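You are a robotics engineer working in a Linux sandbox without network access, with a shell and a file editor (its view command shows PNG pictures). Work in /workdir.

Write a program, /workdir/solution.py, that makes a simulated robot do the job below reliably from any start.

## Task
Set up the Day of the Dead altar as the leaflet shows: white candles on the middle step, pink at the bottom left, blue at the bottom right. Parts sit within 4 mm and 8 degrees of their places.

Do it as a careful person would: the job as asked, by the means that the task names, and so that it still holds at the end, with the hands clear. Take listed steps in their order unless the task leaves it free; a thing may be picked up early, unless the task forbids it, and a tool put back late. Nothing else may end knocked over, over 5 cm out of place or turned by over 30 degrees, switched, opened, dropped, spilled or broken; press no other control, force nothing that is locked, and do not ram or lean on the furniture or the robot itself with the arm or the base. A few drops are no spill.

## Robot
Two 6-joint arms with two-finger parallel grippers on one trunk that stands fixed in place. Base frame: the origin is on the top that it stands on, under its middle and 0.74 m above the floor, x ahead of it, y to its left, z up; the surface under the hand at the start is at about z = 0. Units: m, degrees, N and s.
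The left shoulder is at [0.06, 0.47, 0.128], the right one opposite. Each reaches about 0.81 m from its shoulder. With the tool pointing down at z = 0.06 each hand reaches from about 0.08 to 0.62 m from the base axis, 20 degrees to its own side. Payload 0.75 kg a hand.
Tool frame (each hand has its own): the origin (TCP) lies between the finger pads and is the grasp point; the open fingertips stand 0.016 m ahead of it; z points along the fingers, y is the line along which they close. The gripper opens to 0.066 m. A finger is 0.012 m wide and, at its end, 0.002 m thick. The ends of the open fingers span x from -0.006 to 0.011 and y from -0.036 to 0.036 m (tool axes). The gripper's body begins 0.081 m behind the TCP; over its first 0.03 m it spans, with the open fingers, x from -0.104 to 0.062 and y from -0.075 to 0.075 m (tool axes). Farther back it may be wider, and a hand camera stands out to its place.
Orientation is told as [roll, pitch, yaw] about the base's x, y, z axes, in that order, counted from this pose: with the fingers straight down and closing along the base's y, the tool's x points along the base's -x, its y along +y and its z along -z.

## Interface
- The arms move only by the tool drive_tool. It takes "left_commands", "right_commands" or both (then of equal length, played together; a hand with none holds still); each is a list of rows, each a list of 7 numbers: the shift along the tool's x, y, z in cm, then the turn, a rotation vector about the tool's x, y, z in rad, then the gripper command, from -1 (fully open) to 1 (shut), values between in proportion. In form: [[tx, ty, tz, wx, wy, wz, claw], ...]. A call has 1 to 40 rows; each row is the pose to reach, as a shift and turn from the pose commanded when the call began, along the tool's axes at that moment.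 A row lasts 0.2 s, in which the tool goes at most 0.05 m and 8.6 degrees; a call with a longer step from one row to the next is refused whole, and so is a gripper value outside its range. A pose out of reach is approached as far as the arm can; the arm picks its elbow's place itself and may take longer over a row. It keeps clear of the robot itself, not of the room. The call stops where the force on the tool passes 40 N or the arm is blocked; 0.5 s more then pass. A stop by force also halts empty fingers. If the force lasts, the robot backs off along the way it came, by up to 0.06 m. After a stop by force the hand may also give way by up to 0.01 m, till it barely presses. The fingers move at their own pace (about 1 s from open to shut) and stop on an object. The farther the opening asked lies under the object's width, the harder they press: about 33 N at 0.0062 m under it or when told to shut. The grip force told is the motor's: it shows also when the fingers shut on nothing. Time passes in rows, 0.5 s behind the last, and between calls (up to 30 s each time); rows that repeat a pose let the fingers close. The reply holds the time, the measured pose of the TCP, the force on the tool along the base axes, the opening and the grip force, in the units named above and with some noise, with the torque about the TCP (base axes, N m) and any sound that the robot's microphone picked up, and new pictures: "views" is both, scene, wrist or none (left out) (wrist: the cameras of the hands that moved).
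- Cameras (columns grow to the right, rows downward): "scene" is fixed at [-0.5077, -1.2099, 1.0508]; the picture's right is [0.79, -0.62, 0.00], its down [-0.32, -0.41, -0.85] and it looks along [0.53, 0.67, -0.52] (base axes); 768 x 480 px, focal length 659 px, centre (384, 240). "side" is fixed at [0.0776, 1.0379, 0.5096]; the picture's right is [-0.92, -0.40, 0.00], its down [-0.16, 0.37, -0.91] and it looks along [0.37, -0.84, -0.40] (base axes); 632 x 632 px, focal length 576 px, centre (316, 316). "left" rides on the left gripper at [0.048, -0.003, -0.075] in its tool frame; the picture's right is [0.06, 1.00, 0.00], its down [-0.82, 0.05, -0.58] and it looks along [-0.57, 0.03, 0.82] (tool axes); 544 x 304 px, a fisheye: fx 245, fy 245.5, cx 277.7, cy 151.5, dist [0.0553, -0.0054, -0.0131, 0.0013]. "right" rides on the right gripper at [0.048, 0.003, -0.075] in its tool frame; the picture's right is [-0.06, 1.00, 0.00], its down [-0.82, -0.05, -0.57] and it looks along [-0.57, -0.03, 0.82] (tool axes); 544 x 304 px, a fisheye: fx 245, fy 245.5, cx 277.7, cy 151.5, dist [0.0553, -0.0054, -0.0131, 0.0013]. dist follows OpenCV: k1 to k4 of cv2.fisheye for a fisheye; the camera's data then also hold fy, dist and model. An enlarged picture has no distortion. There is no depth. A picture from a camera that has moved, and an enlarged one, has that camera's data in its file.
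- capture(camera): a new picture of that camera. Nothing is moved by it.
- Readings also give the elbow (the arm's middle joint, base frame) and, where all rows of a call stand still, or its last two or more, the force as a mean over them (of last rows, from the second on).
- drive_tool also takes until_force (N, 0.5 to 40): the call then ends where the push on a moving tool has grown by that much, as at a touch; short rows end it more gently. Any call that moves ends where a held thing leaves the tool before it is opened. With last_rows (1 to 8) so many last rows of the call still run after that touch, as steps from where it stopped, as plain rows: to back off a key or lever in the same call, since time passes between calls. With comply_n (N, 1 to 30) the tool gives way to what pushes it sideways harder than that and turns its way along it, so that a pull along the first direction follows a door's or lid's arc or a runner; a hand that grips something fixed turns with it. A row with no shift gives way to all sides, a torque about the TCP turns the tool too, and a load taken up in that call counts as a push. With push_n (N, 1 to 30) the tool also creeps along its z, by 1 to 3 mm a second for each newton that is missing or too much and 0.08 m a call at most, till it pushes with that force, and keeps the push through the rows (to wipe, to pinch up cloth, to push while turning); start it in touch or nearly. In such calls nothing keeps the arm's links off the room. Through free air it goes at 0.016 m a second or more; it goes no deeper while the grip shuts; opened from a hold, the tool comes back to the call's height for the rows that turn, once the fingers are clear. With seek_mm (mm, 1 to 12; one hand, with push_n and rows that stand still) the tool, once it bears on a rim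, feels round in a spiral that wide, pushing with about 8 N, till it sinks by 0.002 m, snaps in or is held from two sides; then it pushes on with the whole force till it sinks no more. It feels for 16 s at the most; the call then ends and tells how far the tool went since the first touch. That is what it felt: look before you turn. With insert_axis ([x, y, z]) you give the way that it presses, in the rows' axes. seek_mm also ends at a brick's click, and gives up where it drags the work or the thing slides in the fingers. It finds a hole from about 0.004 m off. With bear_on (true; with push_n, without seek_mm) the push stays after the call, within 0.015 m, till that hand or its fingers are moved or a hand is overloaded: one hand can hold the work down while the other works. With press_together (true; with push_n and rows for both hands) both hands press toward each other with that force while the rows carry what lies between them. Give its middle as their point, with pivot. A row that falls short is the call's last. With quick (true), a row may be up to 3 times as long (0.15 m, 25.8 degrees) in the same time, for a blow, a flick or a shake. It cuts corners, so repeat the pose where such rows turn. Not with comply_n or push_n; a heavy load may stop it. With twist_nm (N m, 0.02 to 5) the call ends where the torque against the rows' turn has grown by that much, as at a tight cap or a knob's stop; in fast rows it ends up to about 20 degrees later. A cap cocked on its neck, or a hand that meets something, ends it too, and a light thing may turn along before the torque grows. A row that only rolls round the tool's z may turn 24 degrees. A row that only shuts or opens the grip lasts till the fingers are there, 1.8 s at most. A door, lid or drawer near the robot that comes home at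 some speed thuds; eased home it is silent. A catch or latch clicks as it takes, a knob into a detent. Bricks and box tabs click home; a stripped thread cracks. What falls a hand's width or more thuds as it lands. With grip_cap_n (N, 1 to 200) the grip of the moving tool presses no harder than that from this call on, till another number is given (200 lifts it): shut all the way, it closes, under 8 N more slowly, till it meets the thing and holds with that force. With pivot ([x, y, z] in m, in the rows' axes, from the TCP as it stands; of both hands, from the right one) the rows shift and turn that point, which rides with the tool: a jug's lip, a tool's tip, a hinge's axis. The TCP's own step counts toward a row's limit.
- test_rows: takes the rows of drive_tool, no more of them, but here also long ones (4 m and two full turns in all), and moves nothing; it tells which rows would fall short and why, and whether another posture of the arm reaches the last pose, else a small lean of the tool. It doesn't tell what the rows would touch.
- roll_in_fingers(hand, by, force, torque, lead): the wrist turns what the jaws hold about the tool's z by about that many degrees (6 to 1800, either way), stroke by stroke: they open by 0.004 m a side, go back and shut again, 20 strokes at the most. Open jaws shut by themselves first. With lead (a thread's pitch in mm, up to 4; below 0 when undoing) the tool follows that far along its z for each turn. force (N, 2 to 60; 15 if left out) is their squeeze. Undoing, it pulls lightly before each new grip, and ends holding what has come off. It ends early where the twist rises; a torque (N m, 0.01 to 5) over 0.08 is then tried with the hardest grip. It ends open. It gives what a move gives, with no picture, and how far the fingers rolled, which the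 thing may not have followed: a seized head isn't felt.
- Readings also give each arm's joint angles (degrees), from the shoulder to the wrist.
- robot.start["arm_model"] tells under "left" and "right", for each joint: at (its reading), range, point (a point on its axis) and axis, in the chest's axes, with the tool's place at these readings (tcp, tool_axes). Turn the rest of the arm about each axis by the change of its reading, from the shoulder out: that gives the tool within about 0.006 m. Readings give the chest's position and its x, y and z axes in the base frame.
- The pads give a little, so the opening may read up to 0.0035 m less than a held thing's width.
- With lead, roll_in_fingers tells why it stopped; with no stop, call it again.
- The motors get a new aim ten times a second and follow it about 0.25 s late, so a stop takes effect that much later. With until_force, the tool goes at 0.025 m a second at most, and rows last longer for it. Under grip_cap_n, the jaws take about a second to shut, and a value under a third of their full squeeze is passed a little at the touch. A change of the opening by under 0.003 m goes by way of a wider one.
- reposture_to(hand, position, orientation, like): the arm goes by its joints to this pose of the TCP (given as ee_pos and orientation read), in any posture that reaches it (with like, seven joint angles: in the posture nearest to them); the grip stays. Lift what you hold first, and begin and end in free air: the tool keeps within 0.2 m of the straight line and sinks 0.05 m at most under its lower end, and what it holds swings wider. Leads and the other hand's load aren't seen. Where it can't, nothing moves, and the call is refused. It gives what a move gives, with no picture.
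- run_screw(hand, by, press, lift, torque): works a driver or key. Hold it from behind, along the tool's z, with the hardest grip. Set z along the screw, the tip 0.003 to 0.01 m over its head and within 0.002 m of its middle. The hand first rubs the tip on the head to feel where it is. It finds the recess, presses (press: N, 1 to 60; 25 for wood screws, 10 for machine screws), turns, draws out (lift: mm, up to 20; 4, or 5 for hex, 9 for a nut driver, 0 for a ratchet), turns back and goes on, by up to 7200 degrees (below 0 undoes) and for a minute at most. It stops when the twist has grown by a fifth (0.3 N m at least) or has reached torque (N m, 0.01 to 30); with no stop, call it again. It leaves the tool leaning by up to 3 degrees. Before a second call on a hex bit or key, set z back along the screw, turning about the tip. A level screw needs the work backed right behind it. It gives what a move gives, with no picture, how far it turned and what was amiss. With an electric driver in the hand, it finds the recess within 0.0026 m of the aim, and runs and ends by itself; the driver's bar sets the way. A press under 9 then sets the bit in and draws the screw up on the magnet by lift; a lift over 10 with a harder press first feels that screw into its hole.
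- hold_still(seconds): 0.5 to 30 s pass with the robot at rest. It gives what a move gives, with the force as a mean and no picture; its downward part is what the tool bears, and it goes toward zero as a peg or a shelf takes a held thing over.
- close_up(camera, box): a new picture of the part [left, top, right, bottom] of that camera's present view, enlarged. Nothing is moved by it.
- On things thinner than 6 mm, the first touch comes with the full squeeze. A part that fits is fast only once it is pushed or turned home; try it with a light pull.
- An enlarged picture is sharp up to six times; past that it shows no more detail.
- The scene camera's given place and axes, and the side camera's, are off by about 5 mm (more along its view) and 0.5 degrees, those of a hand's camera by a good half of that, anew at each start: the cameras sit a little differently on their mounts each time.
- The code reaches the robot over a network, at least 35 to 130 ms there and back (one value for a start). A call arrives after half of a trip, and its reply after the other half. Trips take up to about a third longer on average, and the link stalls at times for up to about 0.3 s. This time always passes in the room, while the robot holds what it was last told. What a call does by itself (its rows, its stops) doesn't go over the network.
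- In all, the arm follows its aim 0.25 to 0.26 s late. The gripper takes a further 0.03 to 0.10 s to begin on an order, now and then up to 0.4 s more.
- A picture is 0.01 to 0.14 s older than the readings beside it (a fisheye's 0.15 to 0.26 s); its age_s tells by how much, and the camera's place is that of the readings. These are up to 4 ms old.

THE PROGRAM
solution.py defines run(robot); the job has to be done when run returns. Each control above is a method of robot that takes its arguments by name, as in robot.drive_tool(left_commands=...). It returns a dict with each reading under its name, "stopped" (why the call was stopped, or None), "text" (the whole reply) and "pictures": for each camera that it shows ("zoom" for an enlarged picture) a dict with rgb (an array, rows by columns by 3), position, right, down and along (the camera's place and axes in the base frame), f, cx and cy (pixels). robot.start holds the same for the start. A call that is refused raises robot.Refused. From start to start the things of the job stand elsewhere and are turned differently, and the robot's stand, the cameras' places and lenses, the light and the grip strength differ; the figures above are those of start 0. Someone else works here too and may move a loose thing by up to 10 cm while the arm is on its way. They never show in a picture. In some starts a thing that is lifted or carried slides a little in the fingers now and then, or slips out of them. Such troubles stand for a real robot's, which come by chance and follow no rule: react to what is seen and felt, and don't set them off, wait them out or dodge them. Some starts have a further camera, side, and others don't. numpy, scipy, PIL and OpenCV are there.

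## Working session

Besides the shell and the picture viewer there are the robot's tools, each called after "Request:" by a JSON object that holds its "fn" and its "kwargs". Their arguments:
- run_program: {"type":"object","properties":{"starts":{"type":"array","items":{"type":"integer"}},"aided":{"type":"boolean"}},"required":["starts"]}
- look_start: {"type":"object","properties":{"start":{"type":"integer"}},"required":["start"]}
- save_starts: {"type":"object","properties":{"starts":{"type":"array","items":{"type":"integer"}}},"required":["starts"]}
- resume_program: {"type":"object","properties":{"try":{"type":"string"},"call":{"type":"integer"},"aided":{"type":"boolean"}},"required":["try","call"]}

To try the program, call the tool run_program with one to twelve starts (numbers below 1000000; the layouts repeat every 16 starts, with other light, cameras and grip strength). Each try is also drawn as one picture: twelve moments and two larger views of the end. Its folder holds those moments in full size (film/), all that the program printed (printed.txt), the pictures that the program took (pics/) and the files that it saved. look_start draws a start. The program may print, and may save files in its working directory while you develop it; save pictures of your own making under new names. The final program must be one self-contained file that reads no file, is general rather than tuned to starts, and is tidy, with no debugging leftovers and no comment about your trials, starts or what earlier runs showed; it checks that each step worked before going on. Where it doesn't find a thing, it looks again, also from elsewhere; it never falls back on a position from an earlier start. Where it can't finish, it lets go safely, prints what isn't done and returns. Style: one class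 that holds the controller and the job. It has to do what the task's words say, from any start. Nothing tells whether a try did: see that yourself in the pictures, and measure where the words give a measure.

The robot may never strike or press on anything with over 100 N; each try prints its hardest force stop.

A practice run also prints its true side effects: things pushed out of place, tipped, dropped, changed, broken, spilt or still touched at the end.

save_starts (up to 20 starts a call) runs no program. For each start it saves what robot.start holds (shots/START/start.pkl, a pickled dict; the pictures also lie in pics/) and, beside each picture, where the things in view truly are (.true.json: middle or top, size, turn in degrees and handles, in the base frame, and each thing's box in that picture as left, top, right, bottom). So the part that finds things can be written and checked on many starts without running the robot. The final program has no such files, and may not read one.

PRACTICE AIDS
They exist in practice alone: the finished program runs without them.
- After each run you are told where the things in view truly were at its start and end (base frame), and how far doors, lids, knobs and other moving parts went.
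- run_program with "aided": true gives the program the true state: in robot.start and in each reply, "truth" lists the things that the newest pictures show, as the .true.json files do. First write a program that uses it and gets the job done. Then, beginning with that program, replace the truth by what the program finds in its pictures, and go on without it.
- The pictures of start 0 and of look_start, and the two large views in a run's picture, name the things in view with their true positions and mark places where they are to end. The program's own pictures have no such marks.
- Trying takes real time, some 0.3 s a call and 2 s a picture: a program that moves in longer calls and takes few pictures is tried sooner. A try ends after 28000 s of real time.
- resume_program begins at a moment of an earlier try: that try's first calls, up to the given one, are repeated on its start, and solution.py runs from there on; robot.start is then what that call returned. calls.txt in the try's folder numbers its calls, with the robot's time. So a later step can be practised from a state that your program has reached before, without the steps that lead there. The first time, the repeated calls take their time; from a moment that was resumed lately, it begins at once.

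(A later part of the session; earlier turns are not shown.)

```bash
cd /workdir/dev; cat src/p5_planning.py src/p6_handling.py
```

```text
    def vantage(self, arm, points, distances, slope, eyes=(), ghosts=(), subject=None):
        """Joint angles at which a hand's camera sees points freely, at about a slope and across the view of eyes."""
        centre = points.mean(0)
        azimuth, slant, distance, roll = combos(around(16), np.arange(0, 73, 12) * DEG, distances, around(8))
        sights = shift(*centre) @ turn("z", azimuth) @ turn("y", slant) @ turn("z", roll) @ DOWN @ shift(z=-distance)
        joints, able = self.reach(arm, sights @ turn("y", GAZE) @ shift(*-arm.mount[:3, 3]))
        cost = (700 * abs(slant - slope * DEG) + distance + .3 * effort(joints - self.joints(arm))
                + 60 * abs(joints[:, 3]) + self.random.normal(0, 50 * self.whim, len(able)))[able]
        joints, sights, other = joints[able], sights[able], self.other(arm)
        screens = self.others(subject) + self.stand()
        screens += ghosts[-5:] or self.links(other, self.joints(other), other.width)
        for point in points:
            offsets = sights[:, :3, 3] - point
            cost += 1500 / len(points) * (cast(screens, point, unit(offsets))[0] < norm(offsets, axis=1))
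        if len(eyes):
            alike = np.max((sights[:, :3, 2] @ unit(centre - eyes).T) ** 2, 1)
            cost += 500 * (alike + alike ** 20)
        room = self.obstacles(arm, ghosts=ghosts), hand_beads(OPEN)
        for batch in np.array_split(joints[cost.argsort()], len(cost) // 100 + 1):
            free = batch[self.clearance(arm, batch, *room, limit=2 * SAFE) > (SAFE if self.floor else 1.7 * SAFE)]
            if len(free):
                return free[0]
        raise LookupError("no view for the %s arm" % arm.name)

    def look(self, arm, window=WIDE, rough=False):
        """A view by a hand's camera, placed by the altar if that shows in it."""
        view = self.picture(arm.name, window)
        self.register(view, rough)
        return view

    def look_from(self, arm, joints, window=WIDE):
        arm.opening = OPEN
        self.travel(arm, joints)
        return self.look(arm, window)

    # -------------------------------------------------------------- planning

    @staticmethod
    @cache
    def grasps(kind, play):
        """The ways in which a hand can hold a part, in groups of one width: tool poses in the part's frame."""
        groups, skin = [], cKDTree(SHAPES[kind].skin)
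        for point, yaw, slants, width, bite, handicap in GRASPS[family(kind)]:
            slant, tilt, flip = combos(slants, range(-170, 181, 10), (0, 180) if point[1] else [0])
            tools = (shift(*point) @ turn("z", yaw * DEG) @ turn("x", slant * DEG) @ turn("y", tilt * DEG)
                     @ turn("z", flip * DEG) @ DOWN @ shift(-PADS[0], 0, bite - 16))
            opening = min(width + play, OPEN)
            hand = hand_beads(opening)
            tools = tools[(skin.query(apply(tools, hand[:, :3]))[0] - hand[:, 3]).min(1) > 1]
            groups.append(Record(tools=symmetries(kind)[:, None] @ tools, cost=handicap + (16 - play) / 2, width=width,
                                 opening=opening))
        return groups

    @staticmethod
    def stages(part, tools, rise=0):
        """Tool poses, three on the way of an empty hand away from a part there, and three on that of a hand with it."""
        back, raised = tools @ shift(z=-BACK), shift(z=rise) @ tools
        if part.kind == "tamal":
            back = shift(z=BACK) @ tools
        return np.stack([tools, (tools + back) / 2, back, shift(z=35) @ back,
                         (tools + raised) / 2, raised, raised + (back - tools) * .45])

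    def ease(self, arm, stages, obstacles, opening):
        """How well an arm can go through the stages of taking hold or letting go; -inf where it cannot."""
        joints = self.reach(arm, stages)[0].reshape(len(stages), -1, 6)
        spare = np.minimum(joints - JOINT_LOW, JOINT_HIGH - joints).min((0, 2)) / DEG
        room = np.where((spare > 2) & (np.ptp(joints, axis=0).max(1) < 1), ROOMY, 0.)
        for stage in joints:
            room[room > 2] = np.minimum(room[room > 2], self.clearance(
                arm, stage[room > 2], obstacles, hand_beads(opening), ROOMY, close=True))
        tilt = np.arccos(-stages[0, ..., 2, 2].clip(-1, 1)).ravel()
        cost = (80 / np.maximum(room, 1) + 40 / np.clip(spare, 1, 30)
                + joints[0, :, 3] ** 2 + joints[0, :, 5] ** 2 / 4 + 2 * tilt ** 2)
        for tool in arm.shunned:
            change = (stages[0] - tool).reshape(-1, 4, 4)
            cost += 8 * np.exp(-3 * (change[:, :3, :3] ** 2).sum((1, 2))) * (norm(change[:, :3, 3], axis=1) < 110)
        return np.where(room > 2, -cost, -np.inf).reshape(stages.shape[1:-2])

    def access(self, part, ghosts):
        """How well a hand can take hold of a part if further things stand about."""
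        obstacles = self.obstacles(ignored=[part], ghosts=ghosts)
        return max(self.ease(arm, self.stages(part, part.pose @ group.tools, RISE), obstacles, group.opening).max()
                   - group.cost for arm in self.arms for group in self.grasps(part.kind, 8))

    def settings(self, arm, part, task, tools, opening):
        """For grasps of a part: the tool poses at which it is let go at its goal, and how well the arm manages them."""
        drop = np.maximum(task.depth + 14 - apply(tools, PADS)[..., 2], 0) * (task.depth > 40)
        poses = shift(z=drop) @ task.goal @ tools
        stages = self.stages(part, poses, task.depth - drop + HOVER)
        return poses, self.ease(arm, stages, self.obstacles(ignored=[part]), opening)

    def transfer(self, part, task, detour=-np.inf):
        """The best arm, grasp and tool pose to take a part to a goal. A change of grip on the way is worth detour."""
        obstacles, best = self.obstacles(ignored=[part]), Record(score=-np.inf, direct=False)
        for group in self.grasps(part.kind, 16) + self.grasps(part.kind, 8):
            for arm in self.arms if best.score < -20 - group.cost else ():
                take = self.ease(arm, self.stages(part, part.pose @ group.tools, RISE), obstacles, group.opening)
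                usable = np.isfinite(take.max(0))
                if usable.any():
                    take, tools = take[:, usable], group.tools[:, usable]
                    places, leave = self.settings(arm, part, task, tools, group.opening)
                    scores = (take.max(0) + np.maximum(leave.max(0), detour) - group.cost
                              + self.random.normal(0, self.whim, usable.sum()))
                    if scores.max() > best.score:
                        index = scores.argmax()
                        best = Record(score=scores.max(), part=part, arm=arm, group=group,
                                      grip=inv(tools[take[:, index].argmax(), index]),
                                      place=places[leave[:, index].argmax(), index],
                                      direct=leave[:, index].max() > detour)
        return best

    @staticmethod
    def hand_gap(giver, tool, opening):
        """The room between a hand that holds a part, and then lets go, and another at a pose in the part's frame."""
        own, hand = hand_beads(giver.width + 14), hand_beads(opening)
        holder = apply(inv(giver.grip) @ shift(z=[0, -BACK]), own[:, :3]).reshape(-1, 3)
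        return (cdist(apply(tool, hand[:, :3]), holder) - hand[:, 3:] - np.tile(own[:, 3], 2)).min()

    def meeting(self, giver, task):
        """Where a hand offers what it holds to the other one, and how that one takes it."""
        part, taker, options = giver.held, self.other(giver), []
        for group in self.grasps(part.kind, 16):
            leave = self.settings(taker, part, task, group.tools, group.opening)[1]
            worth = np.maximum(leave.max(0), POOR) - group.cost
            for tool, value in zip(group.tools.reshape(-1, 4, 4), np.tile(worth, len(group.tools))):
                gap = self.hand_gap(giver, tool, group.opening)
                if gap > 2.5:
                    options.append((value - 40 / min(gap, 12), tool, group))
        obstacles = self.obstacles(ignored=[part])
        spots = self.random.uniform((120, -160, 180), (330, 160, 380), (3000, 3))
        poses = twist(np.c_[spots, Rotation.random(len(spots), self.random).as_rotvec()]) @ shift(*-part.shape.centre)
        poses = poses[obstacles.query(spots)[0] > part.shape.radius + SAFE]
        for _, tool, group in sorted(options, key=lambda option: -option[0])[:30]:
            scores = (self.ease(giver, self.stages(part, poses @ inv(giver.grip)), obstacles, OPEN)
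                      + self.ease(taker, self.stages(part, poses @ tool), obstacles, OPEN) - poses[:, 2, 3] / 100)
            for pose in poses[np.argsort(-scores)[:min(5, np.isfinite(scores).sum())]]:
                offer = self.reach(giver, pose @ inv(giver.grip))[0]
                ahead = self.obstacles(ignored=self.things, ghosts=self.links(giver, offer, 0)[:3])
                approach = self.reach(taker, self.stages(part, pose @ tool))[0]
                if self.clearance(taker, approach, ahead, hand_beads(0)).min() > 12:
                    return offer, Record(part=part, arm=taker, group=group, grip=inv(tool))
        raise RuntimeError("no way to pass the %s to the other hand" % part.kind)

    # -------------------------------------------------------------- handling

    def post_watch(self, arm, part, task, tool, passing=()):
        """Takes the other hand out of an arm's way, to where its camera will see the part over its goal."""
        joints = self.reach(arm, np.array([*passing, *self.stages(part, tool, task.depth + HOVER)[[3, 0, 6]]]))[0]
        postures = [*np.linspace(joints[-4:][0], joints[-1], 5), *joints]
        ghosts = [link for posture in postures for link in self.links(arm, posture, 40)]
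        foot = part.shape.corners[part.shape.corners[:, 2] < 25]
        points = apply(shift(z=task.depth + np.array([10, 40])) @ task.goal, foot[::len(foot) // 4 + 1]).reshape(-1, 3)
        watcher, eye = self.other(arm), (tool @ arm.mount)[:3, 3]
        watcher.opening = OPEN
        distances = np.add((230, 290, 360, 450), 90 * (part.kind == "arch"))
        try:
            self.travel(watcher, self.vantage(watcher, points, distances, 50, [eye], ghosts, part))
        except LookupError:
            self.log("   no watch")  #D
            self.travel(watcher, HOME)

    def make_way(self, arm, tool):
        """Travels to a tool pose, if need be after sending the other arm home. Tells whether it was sent."""
        with suppress(LookupError):
            self.travel(arm, self.reach(arm, tool)[0])
            return False
        self.travel(self.other(arm), HOME)
        self.travel(arm, self.reach(arm, tool)[0])
        return True

    def swings(self, part, pads, views):
        """Poses that a held part may have: the supposed one, then the likeliest ones swung round between the pads."""
        poses = pads @ turn("y", around(24)) @ inv(pads) @ part.pose
        yield poses[0]
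        shown = [presence(views, thing(part.kind, pose), self.others(part)) for pose in poses[1:]]
        yield from poses[1:][np.argsort(-np.nan_to_num(shown))[:3]]

    def measure(self, arm, views):
        """Finds how a part sits in the fingers. Tells whether it is seen there."""
        part, pads, found = arm.held, self.tool(arm) @ shift(*PADS), []
        part.pose = self.tool(arm) @ arm.grip
        before = arm.grip  #D
        for pose in self.swings(part, pads, views):
            item = thing(part.kind, pose)
            quality = locate(views, item, self.others(part), (1.2, .4, 1.2, 1, 2.2, 1), pads)
            self.log("  measure", quality, untwist(shift(*-PADS) @ inv(self.tool(arm)) @ item.pose @ inv(before) @ shift(*PADS)) / [1, 1, 1, DEG, DEG, DEG], item.info, views, item)  #D
            found.append((np.nan_to_num(quality) - .12 * bool(found), item.pose))
            if quality > .6:
                break
        quality, pose = max(found, key=lambda entry: entry[0])
        if quality > .45:
            part.pose, arm.grip = pose, inv(self.tool(arm)) @ pose
        return quality > .45

    def close_on(self, plan):
        """Goes in along the fingers and shuts them on a part."""
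        arm, part, tool = plan.arm, plan.part, plan.part.pose @ inv(plan.grip)
        if not self.reach(arm, self.stages(part, tool))[1].all():
            raise RuntimeError("the %s is not as it seemed" % part.kind)
        arm.play, arm.slack, self.spot = plan.group.opening - plan.group.width, 10, middle(part)
        self.glide(arm, *self.stages(part, tool)[[2, 0]])
        self.log("  at grasp", untwist(inv(tool) @ self.tool(arm)) / [1, 1, 1, DEG, DEG, DEG])  #D
        if norm((self.tool(arm) - tool)[:3, 3]) > 8:
            self.glide(arm, *self.stages(part, tool)[2:4])
            raise RuntimeError("the fingers do not get to the %s" % part.kind)
        soft = part.kind in ("tamal", "marigold") and plan.group.width > 15
        self.set_jaws(arm, 0, grip_cap_n=4 if soft else 25)
        self.log("  width", arm.width, plan.group.width)  #D
        if arm.width < .7 or abs(arm.width + 2 - plan.group.width) > 7:
            self.let_go(arm, part)
            raise RuntimeError("the fingers missed the %s" % part.kind)
        arm.held, arm.held_width = part, arm.width
        arm.grip = inv(self.tool(arm)) @ part.pose
        arm.grip[1, 3] -= apply(arm.grip @ inv(plan.grip), PADS)[1]

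    def let_go(self, arm, part):
        """Opens the fingers a little and backs off along them."""
        arm.held = None
        self.set_jaws(arm, min(arm.width + 1 + arm.play, OPEN))
        self.glide(arm, *self.stages(part, self.tool(arm))[2:4])

    def pick_up(self, plan):
        """Goes to a part, makes sure that it and its neighbours are still there, and lifts it."""
        arm, part = plan.arm, plan.part
        arm.opening = plan.group.opening
        self.make_way(arm, self.stages(part, part.pose @ inv(plan.grip))[3])
        expected, view = middle(part), self.look(arm)
        self.log("  presence", *[(item.kind, round(float(presence([view], item, self.others(item))), 2)) for item in self.parts() if norm(middle(item) - expected) < 160])  #D
        gone = [item for item in self.parts()
                if norm(middle(item) - expected) < 160 and presence([view], item, self.others(item)) < .15]
        self.things = self.others(*gone)
        if gone or not self.recheck(part, [view]) or norm(middle(part) - expected) > 7:
            self.log("  gone", [(item.kind, middle(item)) for item in gone], [view])  #D
            self.spot = expected
            raise RuntimeError("things have been moved")
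        self.close_on(plan)
        self.glide(arm, *self.stages(part, self.tool(arm), RISE)[5:], pace=7)

    def hand_over(self, giver, task):
        """Passes a part to the other hand, which takes it as it suits the goal."""
        offer, plan = self.meeting(giver, task)
        taker = plan.arm
        self.travel(taker, HOME)
        self.travel(giver, offer)
        taker.opening = plan.group.opening
        self.travel(taker, self.reach(taker, plan.part.pose @ inv(plan.grip) @ shift(z=-BACK))[0])
        if not self.measure(giver, [self.look(arm) for arm in self.arms]):
            raise RuntimeError("the %s is not seen in the fingers" % task.kind)
        if self.hand_gap(giver, inv(plan.grip), plan.group.opening) < 1:
            raise RuntimeError("the %s has slid in the fingers" % task.kind)
        self.close_on(plan)
        self.let_go(giver, plan.part)
        self.travel(giver, HOME)

    def best_setting(self, arm, task, like):
        """The tool pose, near another one, at which a hand best lets go of what it holds at a goal; None if it cannot.

        If need be the part is let go leaning, and a little early, as far as the goal's slack allows.
        """
        form, pivots = arm.held.shape, shift(*task.goal[:3, 3]) @ turn("z", around(9))
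        for lean in task.slack * np.array([0, .15, .4, 1]):
            seats = (pivots @ turn("x", lean * DEG) @ inv(pivots) @ task.goal)[:9 if lean else 1]
            lift = apply(task.goal, form.corners)[:, 2].min() - apply(seats, form.corners)[..., 2].min(1)
            seats = inv(task.goal) @ shift(z=lift + min(.6 * lean, 8)) @ seats
            tools = (seats[:, None] @ symmetries(arm.held.kind) @ inv(arm.grip)).reshape(-1, 4, 4)
            poses, scores = self.settings(arm, arm.held, task, tools, min(arm.width + arm.play, OPEN))
            if np.isfinite(scores.max()):
                if lean: self.log("   lean", lean)  #D
                return poses[(scores - 5 * norm((poses - like)[:, :3, :3], axis=(1, 2))).argmax()]
        return None

    def sits(self, arm, feet, seat):
        """Whether both hands' cameras show the feet of a held part at their places."""
        seen = self.measure(arm, [self.look(arm), self.look(self.other(arm), NEAR)])
        self.log("  sunk", norm(apply(self.tool(arm) @ arm.grip, feet) - apply(seat, feet), axis=1).max(), arm.held.kind)  #D
        return seen and norm(apply(self.tool(arm) @ arm.grip, feet) - apply(seat, feet), axis=1).max() < 12

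    def put_down(self, arm, task, tool):
        """Brings a part over a goal, corrects by what both hands' cameras see, and lowers it till it sits."""
        part, watcher, base = arm.held, self.other(arm), task.base and self.occupant(task.base)
        feet = np.array([(0, y, 0) for y in ((-120, 120) if part.kind == "arch" else [0])])
        aside = (base.pose - task.base.goal)[:2, 3] if base else (0, 0)
        rim = max(task.depth - (tool @ arm.grip - task.goal)[2, 3], 1)
        self.make_way(arm, self.stages(part, tool, rim + HOVER)[6])
        if effort(self.joints(watcher) - HOME) < 30:
            self.post_watch(arm, part, task, tool)
        for attempt in range(4):
            if not self.measure(arm, [self.look(arm), self.look(watcher, NEAR)]) and task.kind:
                raise RuntimeError("the %s is not seen in the fingers" % task.kind)
            tool = self.best_setting(arm, task, tool)
            if tool is None:
                raise RuntimeError("the %s has turned in the fingers" % part.kind)
            seat = tool @ arm.grip
            rim = max(task.depth - (seat - task.goal)[2, 3], 1)
            if norm(untwist(inv(tool) @ self.tool(arm))[3:]) > 8 * DEG:
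                self.make_way(arm, self.stages(part, tool, rim + HOVER)[6])
            self.glide(arm, shift(*aside, rim + HOVER) @ tool, shift(*aside, rim + 3 + 3 * len(feet)) @ tool, pace=7)
            mouths = apply(shift(*aside, rim) @ seat, feet)
            self.land(arm, apply(arm.grip, feet), mouths, min(2.5 * rim, 7), 1 if base else .6)
            height = (part.pose - seat)[2, 3]
            self.log("  dipped", height - rim, (apply(part.pose, feet) - apply(seat, feet)).ravel())  #D
            if rim > 5 and height < rim - 2:
                self.glide(arm, shift(z=-3) @ tool, pace=4)
                height = (part.pose - seat)[2, 3]
                self.log("  lowered", (apply(part.pose, feet) - apply(seat, feet)).ravel())  #D
            self.spot = seat[:3, 3]
            if height < max(2 + attempt, rim / 3) and (task.kind not in SLENDER or self.sits(arm, feet, seat)):
                self.let_go(arm, part)
                if not self.recheck(part, [self.look(arm), self.look(watcher, NEAR)], task.goal):
                    raise RuntimeError("the %s did not stay" % part.kind)
                return
            self.glide(arm, *self.stages(part, tool, rim + HOVER)[5:], pace=7)
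        raise RuntimeError("the %s does not go in" % part.kind)

    def move(self, plan, task):
        """Takes a part straight to a goal."""
        arm, part = plan.arm, plan.part
        self.log("move", part.kind, arm.name, plan.score, middle(part), "to", task.goal[:3, 3], "tilt", np.arccos(-plan.grip[2, 2].clip(-1, 1)) / DEG, "open", plan.group.opening)  #D
        self.post_watch(arm, part, task, plan.place, self.stages(part, part.pose @ inv(plan.grip), RISE)[[3, 0, 6]])
        self.pick_up(plan)
        self.put_down(arm, task, plan.place @ plan.grip @ inv(arm.grip))

    def deliver(self, arm, task):
        """Puts what a hand holds at a goal, if its grip allows that. Tells whether it did."""
        tool = self.best_setting(arm, task, np.zeros((4, 4)))
        if tool is not None:
            self.log("deliver", arm.held.kind, arm.name, task.goal[:3, 3])  #D
            self.post_watch(arm, arm.held, task, tool, [self.tool(arm)])
            self.put_down(arm, task, tool)
        return tool is not None

    def parkings(self, part, rest, slack=20):
        """Goals for a part that rests in some way on free places of the table, those in front of the altar first."""
        places = np.insert(area((60, -420), (420, 460), 20).reshape(-1, 2), 2, 10, 1)
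        room = np.minimum(self.obstacles(ignored=[part]).query(places)[0] - part.shape.radius, 60)
        worth = self.random.normal(6 * room - norm(places - self.altar.pose[:3, 3], axis=1), 40 * self.whim)
        covered = ground(self.others(part) + self.stand()[1:], places[:, :2]) > 0
        worth[(room < 10) | covered | ~self.on_table(places, 110)] = -np.inf
        yaws = around(1 if part.kind in ROUND and abs(rest[2, 2]) > .99 else 4)
        for _ in range(8):
            place = places[worth.argmax()]
            for yaw in yaws if np.isfinite(worth.max()) else ():
                yield Record(kind=None, goal=shift(*place[:2]) @ turn("z", yaw) @ rest, depth=3, slack=slack, base=None)
            worth[norm(places - place, axis=1) < 110] = -np.inf

    def park(self, part, task):
        """Moves a part to a place on the table from which it can be taken to its goal. Tells whether there is one."""
        options = []
        for stop in self.parkings(part, rests(part.kind)[0]):
            plan = self.transfer(part, stop)
            if plan.direct:
                onward = self.transfer(thing(part.kind, stop.goal), task, POOR).score
                options.append((plan.score + onward, plan, stop))
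                if onward > -35:
                    break
        if options:
            self.move(*max(options, key=lambda option: option[0])[1:])
        return bool(options)
```

```bash
cd /workdir/dev; cat src/p7_job.py
```

```text
    # -------------------------------------------------------------- the job

    def study_altar(self, arm):
        """Finds the altar, and from several views of it the true build of an arm. Returns the views."""
        views = []
        for slope in (0, 20, 45, 30, 45, 10, 30, 20, 45):
            eyes = [view.pose[:3, 3] for view in views]
            if arm.sightings:
                joints = self.vantage(arm, middle(self.altar)[None] + 20 * UP, (370, 420), slope, eyes)
            else:
                joints = self.vantage(arm, np.array([[*MIDDLE, 0.]]), (410, 460, 520), slope / 2, eyes)
            self.travel(arm, joints)
            if not any(each.sightings for each in self.arms):
                self.altar, self.things = None, []
                view, altar = self.picture(arm.name, WIDE), thing("altar", shift(MIDDLE[0] - 137, MIDDLE[1]))
                altar.pose = search([view], altar, scatter(altar, 220, 10, range(-20, 21, 5)), 9)
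                self.altar, self.things = altar, [altar]
            views.append(self.look(arm, NEAR if arm.sightings else WIDE, rough=True))
            if len(arm.sightings) > 4:
                break
        if len(arm.sightings) < 3:
            raise LookupError("the altar is not found")
        return views

    def scan(self, arm):
        """Views of an arm's half of the table."""
        views = []
        for x, y in ((120, 60), (100, 280), (300, 520), (330, 290), (560, 480), (620, 250), (620, 20)):
            joints = self.vantage(arm, np.array([[x, y * arm.side, 1.]]), (410, 460, 520, 600), 0)
            views.append(self.look_from(arm, joints))
        self.travel(arm, HOME)
        return views

    def survey(self):
        """Raises the hands, finds the altar and the things on the table, and lists the leaflet's steps."""
        for arm in self.arms:
            self.anchor(arm)
            self.glide(arm, shift(z=max(0, 340 - self.tool(arm)[2, 3])) @ self.tool(arm), pace=20)
        self.go_home()
        views = [view for arm in self.arms for view in self.study_altar(arm) + self.scan(arm)]
        self.recentre()
        self.take_stock(views)
        for kind, base, spot, depth in LEAFLET:
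            base = None if base is None else self.tasks[base]
            goal = (base.goal if base else self.altar.pose) @ shift(*spot)
            self.tasks.append(Record(kind=kind, base=base, goal=goal, depth=depth, slack=5 if depth < 10 else 1.5,
                                     tries=0, settled=False))
        for self.whim in (2, 3):
            if self.missing():
                self.search_table()
        self.floor = self.whim = 0

    def take_stock(self, views):
        """Finds the table, and on it the things as they are laid out."""
        for view in views:
            self.aim_view(view)
            self.balance(view)
        self.find_table(views)
        for kind, count in STOCK.items():
            self.seek(kind, count, views)

    def parts(self):
        """The known parts that no hand holds."""
        return [item for item in self.others(*[arm.held for arm in self.arms]) if family(item.kind) in GRASPS]

    def recheck(self, item, views, pose=None):
        """Refits a thing that should show in the views, and forgets it if it is not there. Tells whether it is."""
        item.pose = item.pose if pose is None else pose
        before = item.pose  #D
        standing = item.pose[2, 2] > .99 and item.pose[2, 3] < 9
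        spread = (1.5, 1.5, .3, .2, .2, 2) if standing else (1.5, 1.5, 1.5, 1.5, 1.5, 2)
        quality = locate(views, item, self.others(item), spread, shift(*middle(item)), far=item.kind != "white candle")
        self.log("  " + {"pick_up": "before grasp", "put_down": "placed"}.get(__import__("sys")._getframe(1).f_code.co_name, "recheck"), quality, middle(item) - apply(before, item.shape.centre), untwist(item.pose @ inv(before))[3:] / DEG, item.info, item.kind, views, item)  #D
        quality = credit(views, item, self.others(item), quality)
        self.log("   credit", quality, item.kind)  #D
        if quality < .3:
            self.things = self.others(item)
        return not quality < .3

    def occupant(self, task):
        """The part that is at a task's goal or nearly so."""
        return next((part for part in self.parts()
                     if part.kind == task.kind and norm(middle(part) - apply(task.goal, part.shape.centre)) < 40), None)

    def done(self, task):
        """Whether a task's part sits in its place; the first tries are held to a finer measure than the job asks."""
        part, base = self.occupant(task), task.base and self.occupant(task.base)
        if part is None:
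            return False
        offset = middle(part) - apply(task.goal, part.shape.centre)
        distance, turned = norm(offset), (inv(task.goal) @ part.pose).diagonal()
        if base and part.kind == "tamal":  # no hollow centres it, so it is measured from its plate too, with a margin
            distance = max(distance, norm((offset - (base.pose - task.base.goal)[:3, 3])[:2])) + .6
        angle = np.arccos(min(turned[2], 1) if part.kind in ROUND and part.kind != "ring" else
                          min(np.abs(turned[2 * (part.kind == "ring"):]))) / DEG
        if task.tries in (1, 2) and not task.settled:
            task.settled = (distance < 3.2 and offset[2] < 1.6 + task.depth / 20
                            and angle < (2.5 if part.kind == "vase" else 5))
            return task.settled
        return distance < 4 and angle < 8

    def review(self, spot):
        """Looks at a place from several sides, and brings what is known of the things around it up to date."""
        views, free = [], sorted((arm for arm in self.arms if not arm.held), key=lambda arm: -arm.side * spot[1])
        self.go_home()
        for arm, slopes in zip(free[:1] + free[-1:], ((10, 45), (45,))):
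            for slope in slopes:
                with suppress(LookupError):
                    eyes = [view.pose[:3, 3] for view in views]
                    views.append(self.look_from(arm, self.vantage(arm, spot[None], (340, 400, 480), slope, eyes)))
            self.travel(arm, HOME)
        for item in self.supports()[1:] + sorted(self.parts(), key=lambda part: -middle(part)[2]):
            if any(task.base and self.occupant(task.base) is item and self.done(task) for task in self.tasks):
                continue  # the part on top of it sits well and hides it
            if norm(middle(item) - spot) < 250 and np.isfinite(presence(views, item, self.others(item))):
                self.recheck(item, self.best_views(views, item))
        self.restock(views, spot[:2] - 260, spot[:2] + 260)

    def find_tip(self, candle):
        """Looks squarely at a fallen candle, to tell which of its ends is the tip."""
        arm, centre = self.arms[int(middle(candle)[1] < 0)], candle.shape.centre
        ends = apply(candle.pose, np.outer([0, 2], centre))
        self.go_home()
        view = self.look_from(arm, self.vantage(arm, ends, (180, 240, 300, 400), 0, ends[:1], subject=candle), NEAR)
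        rivals = [thing(candle.kind, candle.pose @ shift(*centre) @ way @ shift(*slide * UP - centre))
                  for way in (np.eye(4), DOWN) for slide in (0, 5)]
        qualities = [fit([view], item, self.others(candle), (.7, .7, 4, .5, .5, .5), (4, 2, 1), item.pose)[0]
                     for item in rivals]
        self.log("  tip", np.array(qualities), candle.pose[:3, 2], candle.pose[:3, 2] @ unit(middle(candle) - view.pose[:3, 3]), [view], candle)  #D
        candle.pose = rivals[np.argmax(qualities)].pose

    def missing(self):
        """How many things of each kind are not accounted for."""
        return {kind: count - len(self.named(kind)) for kind, count in STOCK.items() if len(self.named(kind)) < count}

    def restock(self, views, *region):
        """Seeks the missing things, however they lie."""
        for kind, count in self.missing().items():
            self.seek(kind, count, views, *region, anyhow=True)

    def search_table(self):
        """Looks over the whole table for the things that are missing."""
        self.log("SEARCH", self.missing())  #D
        self.go_home()
        self.restock([view for arm in self.arms if not arm.held for view in self.scan(arm)])

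    def clear_back(self):
        """Brings forward the parts that would be hard to get at once the altar is set."""
        dressing = [thing(task.kind, task.goal) for task in self.tasks]
        for part in [item for item in self.parts() if family(item.kind) not in HOLES]:
            last = max(index for index, task in enumerate(self.tasks) if task.kind == part.kind)
            known = any(part is item for item in self.parts())
            if known and self.access(part, dressing[:last]) < self.access(part, []) - 5:
                self.log("back", part.kind, middle(part))  #D
                self.attempt(self.park, part, self.tasks[last])
                for arm in self.arms:
                    self.lay_down(arm)

    def advance(self, task):
        """Does what a task needs next."""
        arm = next((arm for arm in self.arms if arm.held), None)
        if arm:
            wanted = arm.held.kind == task.kind and task.tries % 5
            if wanted and self.deliver(arm, task):
                return
            if wanted and (family(task.kind) in DETOUR or arm.slack == 30):
                return self.hand_over(arm, task)
            return self.set_aside(arm)
        for above in self.tasks:
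            if above.base is task and self.occupant(above):
                return self.park(self.occupant(above), above)
        if task.base and self.occupant(task) and task.tries % 3 == 0 and self.park(self.occupant(task), task):
            return self.advance(task.base)
        used = [self.occupant(other) for other in self.tasks if other is not task]
        spare = [part for part in self.others(*used) if part.kind == task.kind]
        parts = [self.occupant(task)] if self.occupant(task) else spare
        if not parts:
            task.tries += 3
            return self.search_table()
        for part in parts:
            if family(part.kind) == "candle" and part.pose[2, 2] < .9:
                self.find_tip(part)
        plans = [self.transfer(part, task, DETOUR.get(family(task.kind), -20 - 10 * task.tries)) for part in parts]
        plan = max(plans, key=lambda plan: plan.score)
        if np.isinf(plan.score):
            self.spot, task.tries = middle(parts[0]), task.tries + 3
            raise RuntimeError("the %s is out of reach" % task.kind)
        if plan.direct:
            self.move(plan, task)
        elif family(task.kind) in DETOUR or not self.park(plan.part, task):
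            self.log("move", plan.part.kind, plan.arm.name, plan.score, middle(plan.part), "by the other hand")  #D
            self.travel(self.other(plan.arm), HOME)
            self.pick_up(plan)
            self.hand_over(plan.arm, task)

    def set_aside(self, arm):
        """Puts what a hand holds down on the table; each time that this fails, the part may be let go more askew."""
        slack, arm.slack = arm.slack, min(3 * arm.slack, 90)
        ways = rests(arm.held.kind)[:None if slack > 10 else 1]
        if not any(self.deliver(arm, stop) for rest in ways for stop in self.parkings(arm.held, rest, slack)):
            raise RuntimeError("no place to put the %s down" % arm.held.kind)

    def attempt(self, action, *arguments):
        """Does an action; if that goes wrong, looks at the place where it did, and for whatever got lost."""
        self.spot, known = None, len(self.things)
        try:
            action(*arguments)
        except self.troubles as trouble:
            print("Setback:", trouble)
            self.log("TROUBLE", repr(trouble), __import__("traceback").format_exc() if type(trouble) not in (RuntimeError, LookupError) else "")  #D
            for arm in self.arms:
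                arm.shunned.append(self.tool(arm))
            with suppress(*self.troubles):
                self.go_home()
                if self.spot is not None:
                    self.review(np.append(self.spot[:2], 20))
        if len(self.things) < known:
            with suppress(*self.troubles):
                self.search_table()

    def lay_down(self, arm):
        """Frees a hand of what it holds: on a free place of the table, or else on whatever is under it."""
        for _ in range(4):
            if arm.held:
                self.attempt(self.set_aside, arm)
        if arm.held:
            part = arm.held
            corners = apply(part.pose, part.shape.corners)
            gap = (corners[:, 2] - ground(self.others(part), corners[:, :2])).min()
            self.glide(arm, shift(z=-gap) @ self.tool(arm), pace=5)
            self.let_go(arm, part)

    def work(self):
        """Does the whole job, leaves the hands empty and clear, and tells what is not done."""
        try:
            self.survey()
            self.log("CHECKPOINT")  #D
            for self.whim in range(3):
                self.clear_back()
            self.carry_on()
        except self.troubles as trouble:
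            print("Stopped:", trouble)
            self.log("CRASH", __import__("traceback").format_exc())  #D
        for arm in self.arms:
            with suppress(*self.troubles):
                self.lay_down(arm)
                self.go_home()
        undone = [task.kind for task in self.tasks if not self.done(task)] if self.tasks else ["all steps"]
        print("Not done: " + ", ".join(undone) if undone else "The altar is set up.")

    def next_task(self):
        """The first step that is not done, can be done, and has not been given up."""
        pending = (task for task in self.tasks if not self.done(task) and task.tries < PATIENCE)
        return next((task for task in pending if not task.base or self.done(task.base)), None)

    def carry_on(self):
        """Works through the leaflet's steps, and looks the whole altar over at the end."""
        while task := self.next_task():
            self.log("CHECKPOINT")  #D
            self.whim = min(task.tries, 3)
            task.tries += 1
            self.attempt(self.advance, task)
            if not self.next_task():
                self.log("CHECKPOINT", "final")  #D
                self.attempt(self.review, middle(self.altar) + 50 * UP)
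        self.log("UNDONE", [task.kind for task in self.tasks if not self.done(task)])  #D
```

```bash
cd /workdir/dev; cat src/p3_motion.py
```

```text
# ------------------------------------------------------------------ the job

SAFE = 25  # clearance kept on the way from one place to another
ROOMY = 16  # clearance that is ample while taking hold or letting go
BACK = 45  # how far the hand backs off along its fingers
RISE = 50  # how far a part is lifted straight up
HOVER = 15  # how far over the rim of its seat a part is brought in
POOR = -60  # the worth of a way to take or leave a part that is just good enough
DETOUR = {"cross": -15, "candle": -25, "arch": -40}  # the worth of passing a part to the other hand
PATIENCE = 21  # how many tries a step gets
HOME = np.array([0, -38, 88, 0, 100, 0]) * DEG
TRAVEL = np.array([450, 450, 350, 130, 180, 90])  # roughly how far the hand goes for a radian of each joint
MIDDLE = np.array([330, 40])  # the middle of the working area
ARM_DOUBT = np.r_[np.array([4, 1.5, 1.5, 3.5, 2, 2]) * DEG,  # how far joint readings, base and camera mount may be off
                  25, 25, 2, np.array([.4, .4, .1]) * DEG, 3, 3, 3, np.full(3, .35 * DEG)]
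ARM_SCATTER = np.r_[.35, .35, .3, np.full(3, .06 * DEG)]


def effort(change):
    """The size of a change of joint angles."""
    return norm(change * TRAVEL, axis=-1)


class AltarSetter:
    """Finds the parts, plans the arms' moves and sets the altar up in the leaflet's order."""

    def __init__(self, robot):
        self.robot = robot
        self.troubles = RuntimeError, LookupError, ValueError, cv2.error, robot.Refused
        self.random = np.random.default_rng(0)
        self.cameras = {name: Record(lens=picture, pose=self.camera_pose(picture), white=np.full(3, 5.3))
                        for name, picture in robot.start["pictures"].items()}
        self.arms = [self.new_arm("left", 1), self.new_arm("right", -1)]
        self.read(robot.start)
        for arm in self.arms:
            arm.mount = arm.given_mount = inv(self.tool(arm)) @ self.cameras[arm.name].pose
        self.table = Record(pose=shift(*MIDDLE), half=np.array([380, 580]))
        self.altar = None
        self.things = []
        self.tasks = []
        self.floor = 230  # the arms keep above this height till the things on the table are known
        self.whim = 0  # how much chance goes into choices, so that a second try differs from the first
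        self.spot = None  # where to look if the present action goes wrong

    @staticmethod
    def new_arm(name, side):
        shoulder = shift(60, 470 * side, 128)
        return Record(name=name, side=side, shoulder=shoulder,
                      sightings=[], errors=np.zeros(18), base=shoulder, offsets=np.zeros(6),  # its calibration
                      opening=OPEN, play=16,  # the opening asked for, and by how much it exceeds a part's width
                      held=None, grip=None,  # the part in the fingers, and its pose in the tool's frame
                      shunned=[])  # tool poses at which something went wrong

    def log(self, *a): getattr(self.robot, "note", lambda *a: None)(self, *a)  #D
    # -------------------------------------------------------------- the robot's state

    @staticmethod
    def camera_pose(picture):
        axes = np.stack([picture["right"], picture["down"], picture["along"]], 1)
        return twist(np.r_[np.multiply(picture["position"], 1000), Rotation.from_matrix(axes).as_rotvec()])

    def read(self, reply):
        """Takes the arms' readings from a reply; what a hand holds moves with it."""
        for arm in self.arms:
            rotation = Rotation.from_euler("xyz", reply[arm.name + "_orientation"], degrees=True)
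            pose = twist(np.r_[np.multiply(reply[arm.name + "_ee_pos"], 1000), rotation.as_rotvec()]) @ DOWN
            arm.reading = inverse(inv(arm.shoulder) @ pose)
            arm.width = reply[arm.name + "_width"] * 1000
            if arm.held:
                arm.held.pose = self.tool(arm) @ arm.grip

    def other(self, arm):
        return self.arms[arm is self.arms[0]]

    @staticmethod
    def joints(arm):
        return arm.reading + arm.offsets

    def tool(self, arm):
        return arm.base @ forward(self.joints(arm))

    @staticmethod
    def reach(arm, tools):
        """Joint angles for tool poses, and whether the arm can take them."""
        joints = inverse(inv(arm.base) @ tools)
        return joints, ((joints > JOINT_LOW) & (joints < JOINT_HIGH)).all(-1)

    @staticmethod
    def links(arm, joints, width):
        """An arm's links and fingers, as things."""
        poses = [arm.base @ pose for pose in frames(joints)]
        return ([thing("link", pose, form) for pose, form in zip(poses, LINKS)]
                + [thing("finger", poses[2] @ shift(y=side * width / 2), form) for side, form in FINGERS.items()])

    def stand(self):
        """The fixed parts of the robot, as things."""
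        return [thing("mast", np.eye(4), MAST)] + [thing("pedestal", arm.base, PEDESTAL) for arm in self.arms]

    # -------------------------------------------------------------- moving

    def obstacles(self, arm=None, ignored=(), ghosts=()):
        """The skins of the things, and for an arm also of the other arm, ready for distance queries."""
        body = self.stand() + list(ghosts)
        if arm:
            other, ignored = self.other(arm), (arm.held, *ignored)
            body += self.links(other, self.joints(other), other.width)
        skins = [apply(item.pose, item.shape.skin) for item in self.others(*ignored)]
        skins += [apply(item.pose, item.shape.skin[::4]) for item in body]
        return cKDTree(np.vstack(skins), balanced_tree=False)

    def clearance(self, arm, joints, obstacles, hand, limit=SAFE + 5, close=False):
        """The least distance from the arm, with the spheres of its hand, to anything else, up to a limit.

        In close work, gaps at the fingertips count threefold. Otherwise the height over the table
        counts a third, since loose things may have been moved there.
        """
        groups = [np.vstack(rows) for rows in LINK_BEADS[:2]] + [hand]
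        upper, fore, tool = [apply(arm.base @ pose, group[:, :3]) for pose, group in zip(frames(joints), groups)]
        centres, radii = np.concatenate([upper, fore, tool], 1), np.vstack(groups)[:, 3]
        gaps = (centres[..., 2] - radii - self.floor + 1) / (1 if close else 3)
        gaps[:, :len(groups[0])] = limit
        for chosen in (radii < 5, (radii >= 5) & (radii < 20), radii >= 20):
            nearest = obstacles.query(centres[:, chosen], distance_upper_bound=radii[chosen].max() + limit)[0]
            gaps[:, chosen] = np.minimum(gaps[:, chosen], nearest - radii[chosen])
        gaps[:, radii < 5] *= 3 if close else 1
        own = norm(tool[:, ::2, None] - upper[:, None], axis=-1).min(2) - hand[::2, 3] - radii[0]
        as_read = apply(forward(joints - arm.offsets), hand[:, :3])
        barred = norm(as_read - KEEP_OUT[:3], axis=-1) - hand[:, 3] - KEEP_OUT[3]
        off_axis = norm(fore[:, -1:, :2] - arm.base[:2, 3], axis=-1) - HUB
        return np.hstack([gaps, own, off_axis, 4 * barred[:, hand[:, 3] > 1]]).min(1, initial=limit)

    @staticmethod
    def load(part, grip):
        """A few well spread points of a part, as small spheres in the tool's frame."""
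        points = np.vstack([part.shape.corners, part.shape.skin[::5]])
        chosen, gaps = [], np.full(len(points), np.inf)
        for _ in range(50):
            chosen.append(points[gaps.argmax()])
            gaps = np.minimum(gaps, norm(points - chosen[-1], axis=1))
        return np.insert(apply(grip, np.array(chosen)), 3, 1, 1)

    def hand(self, arm):
        """Spheres that fill a hand and what it holds."""
        if arm.held:
            return np.vstack([hand_beads(arm.width), self.load(arm.held, arm.grip)])
        return hand_beads(arm.opening)

    def route(self, arm, goal, room):
        """Joint angles by way of which the arm gets to the goal, found by growing a tree of ways from either end."""
        ends = np.array([arm.aim + arm.offsets, goal])
        margins, trees = self.clearance(arm, ends, *room), [[[end]] for end in ends]

        def line(start, end, step):
            return np.linspace(start, end, int(effort(end - start) / step) + 2)

        def stride(start, end):
            path = line(start, end, 12)
            wanted = np.minimum((margins - 2 + effort(path[:, None] - ends) * safe / 200).min(1), safe)
            for first in range(1, len(path), 15):
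                free = self.clearance(arm, path[first:first + 15], *room) > wanted[first:first + 15]
                if not free.all():
                    return path[(first + free.argmin() - 1) * 4 // 5]
            return end

        def grow(tree, target):
            way = tree[effort(np.array([way[-1] for way in tree]) - target).argmin()]
            tree.append(way + [stride(way[-1], target)])
            return tree[-1]

        def shortened(way):
            rest, stops = [node for pair in zip(way, way[1:]) for node in line(*pair, 70)[1:]], [ends[0]]
            while rest:
                last = next((i for i in reversed(range(len(rest))) if stride(stops[-1], rest[i]) is rest[i]), 0)
                stops, rest = stops + [rest[last]], rest[last + 1:]
            return stops

        for count in range(800):
            safe, side = SAFE / (1 + count / 250), count % 2
            step = self.random.normal(size=6) * np.repeat([3, .5 * DEG], 3) * (count % 25)
            near = trees[side][self.random.integers(len(trees[side]))][-1] if count > 20 else ends[side]
            target = self.reach(arm, shift(z=14 * (count % 11)) @ arm.base @ forward(near) @ twist(step))[0]
            if count % 7 == 6:
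                target = self.random.normal((ends[side] + HOME) / 2, 35 * DEG)
            way = grow(trees[side], np.clip(target, JOINT_LOW, JOINT_HIGH))
            back = grow(trees[1 - side], way[-1])
            if back[-1] is way[-1]:
                if count > 30: self.log("   route", arm.name, count, margins)  #D
                return shortened((way + back[::-1])[::1 - 2 * side])
        raise LookupError("no free way for the %s arm" % arm.name)

    def anchor(self, arm):
        """Commands the pose that the hand has, so that the commanded pose is known again."""
        arm.aim, arm.lead = arm.reading, np.zeros(6)
        arm.command = arm.reading - sag(arm.reading)
        pose = arm.shoulder @ forward(arm.command) @ DOWN
        angles = Rotation.from_matrix(pose[:3, :3]).as_euler("xyz", degrees=True)
        self.read(self.robot.reposture_to(hand=arm.name, position=(pose[:3, 3] / 1000).tolist(),
                                          orientation=angles.tolist()))

    def drive(self, arm, commands, **options):
        """Sends joint commands as rows, and makes sure that the arm followed and still has its load."""
        for first in range(0, len(commands), 40):
            chunk = np.array(commands[first:first + 40])
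            steps = untwist(inv(forward(arm.command)) @ forward(chunk))
            rows = np.c_[steps[:, :3] / 10, steps[:, 3:], np.full(len(steps), 1 - 2 * arm.opening / OPEN)]
            try:
                reply = self.robot.drive_tool(**{arm.name + "_commands": rows.tolist()}, **options)
            except self.robot.Refused:
                self.anchor(arm)
                raise
            arm.command = chunk[-1]
            self.read(reply)
            trouble, lag = reply["stopped"], untwist(inv(forward(arm.command)) @ forward(arm.reading))
            if arm.held and arm.width < max(arm.held_width - 9, .5):
                trouble = "the %s slipped out" % arm.held.kind
                self.things, arm.held = self.others(arm.held), None
            if "out of reach" in reply["text"] or norm(lag[:3]) > 45 or norm(lag[3:]) > 7 * DEG:
                trouble = trouble or "it did not follow"
            if trouble:
                self.spot = self.tool(arm)[:3, 3]
                self.anchor(arm)
                raise RuntimeError("the %s arm stopped: %s" % (arm.name, trouble))

    def follow(self, arm, path, rest=2):
        """Takes the arm through joint angles, commanding ahead of them by its sag and friction."""
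        commands = []
        for aim in path - arm.offsets:
            arm.lead = np.clip(arm.lead + 8 * (aim - arm.aim), -FRICTION, FRICTION)
            arm.aim = aim
            commands.append(aim - sag(aim) + arm.lead)
        self.drive(arm, commands + commands[-1:] * rest)

    def travel(self, arm, goal):
        """Goes to joint angles by a free way, slowing down at each bend and where it is narrow."""
        room = self.obstacles(arm), self.hand(arm)
        path, stops = [], self.route(arm, goal, room)
        for start, end in zip(stops, stops[1:]):
            line = np.linspace(start, end, 31)
            steps = untwist(inv(forward(line[:-1])) @ forward(line[1:]))
            angles = np.maximum(norm(steps[:, 3:], axis=1), np.abs(line[1] - start).max())
            rows = np.maximum(norm(steps[:, :3], axis=1) / 40, angles / (6.8 * DEG)) + 1e-3
            times = np.r_[0, np.cumsum(rows / np.clip(self.clearance(arm, line[1:], *room) / (SAFE + 5), .25, 1))]
            shares = np.interp(eased(int(times[-1]) + 4), times / times[-1], np.linspace(0, 1, len(line)))
            path.append(start + np.outer(shares, end - start))
        self.follow(arm, np.vstack(path))

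    def go_home(self):
        """Takes the empty hands up and out of the way."""
        for arm in sorted(self.arms, key=lambda arm: -self.tool(arm)[2, 3]):
            if not arm.held and effort(self.joints(arm) - HOME) > 30:
                self.travel(arm, HOME)
                self.anchor(arm)

    def glide(self, arm, *goals, pace=10):
        """Takes the tool straight from pose to pose, by about pace millimetres a row."""
        poses = [arm.base @ forward(arm.aim + arm.offsets)]
        for goal in goals:
            step = untwist(inv(poses[-1]) @ goal)
            rows = int(max(norm(step[:3]) / pace, norm(step[3:]) / (3 * DEG))) + 3
            poses += list(poses[-1] @ twist(np.outer(eased(rows), step)))
        self.follow(arm, np.clip(self.reach(arm, np.array(poses[1:]))[0], JOINT_LOW - RESERVE, JOINT_HIGH + RESERVE))

    def nudge(self, arm, steps):
        """Adds steps to the joint commands, and takes the pose that comes of it as the aim."""
        self.drive(arm, arm.command + steps)
        arm.aim = arm.reading
        arm.lead = np.clip(arm.command - arm.reading + sag(arm.reading), -FRICTION, FRICTION)

    def land(self, arm, points, places, depth, tolerance):
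        """Brings points of the tool, which hover over their places, down through them to a depth.

        The other joints are nudged till the shoulder alone can do it; their friction then keeps the tool on its line.
        """
        for lenience in (1, 1, 1, 1, 1.2, 1.4, 1.6, 1.8, 2, 2.3, 2.6, 3, np.inf):
            spots = apply(arm.base @ forward(self.joints(arm) + np.vstack([np.diag(FRICTION), np.zeros(6)])), points)
            swing, offsets = spots[1] - spots[-1], places - spots
            misses = offsets - swing * offsets[..., 2:] / swing[:, 2:]
            worst = norm(misses[-1], axis=1).max()
            self.log("   land", misses[-1][:, :2].ravel(), offsets[-1][:, 2])  #D
            if worst < tolerance * lenience:
                break
            rates = (misses[-1] - misses[:-1]).reshape(6, -1).T
            step = FRICTION * np.linalg.lstsq(rates, misses[-1].ravel(), rcond=.03)[0] * min(.7, 1 / worst)
            self.nudge(arm, [step, step])
        angle = FRICTION[1] * (offsets[-1, :, 2].mean() - depth) / swing[:, 2].mean()
        slack = FRICTION - (arm.command - arm.reading + sag(arm.reading))
        self.nudge(arm, np.outer(slack[1] + angle * np.r_[eased(5), 1, 1], np.eye(6)[1]))

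    def set_jaws(self, arm, opening, **options):
        """Opens or shuts the fingers while the arm stays where it is, without pushing."""
        arm.opening, arm.aim, arm.lead = opening, arm.reading, np.zeros(6)
        self.drive(arm, [arm.aim - sag(arm.aim)] * 7, **options)
```

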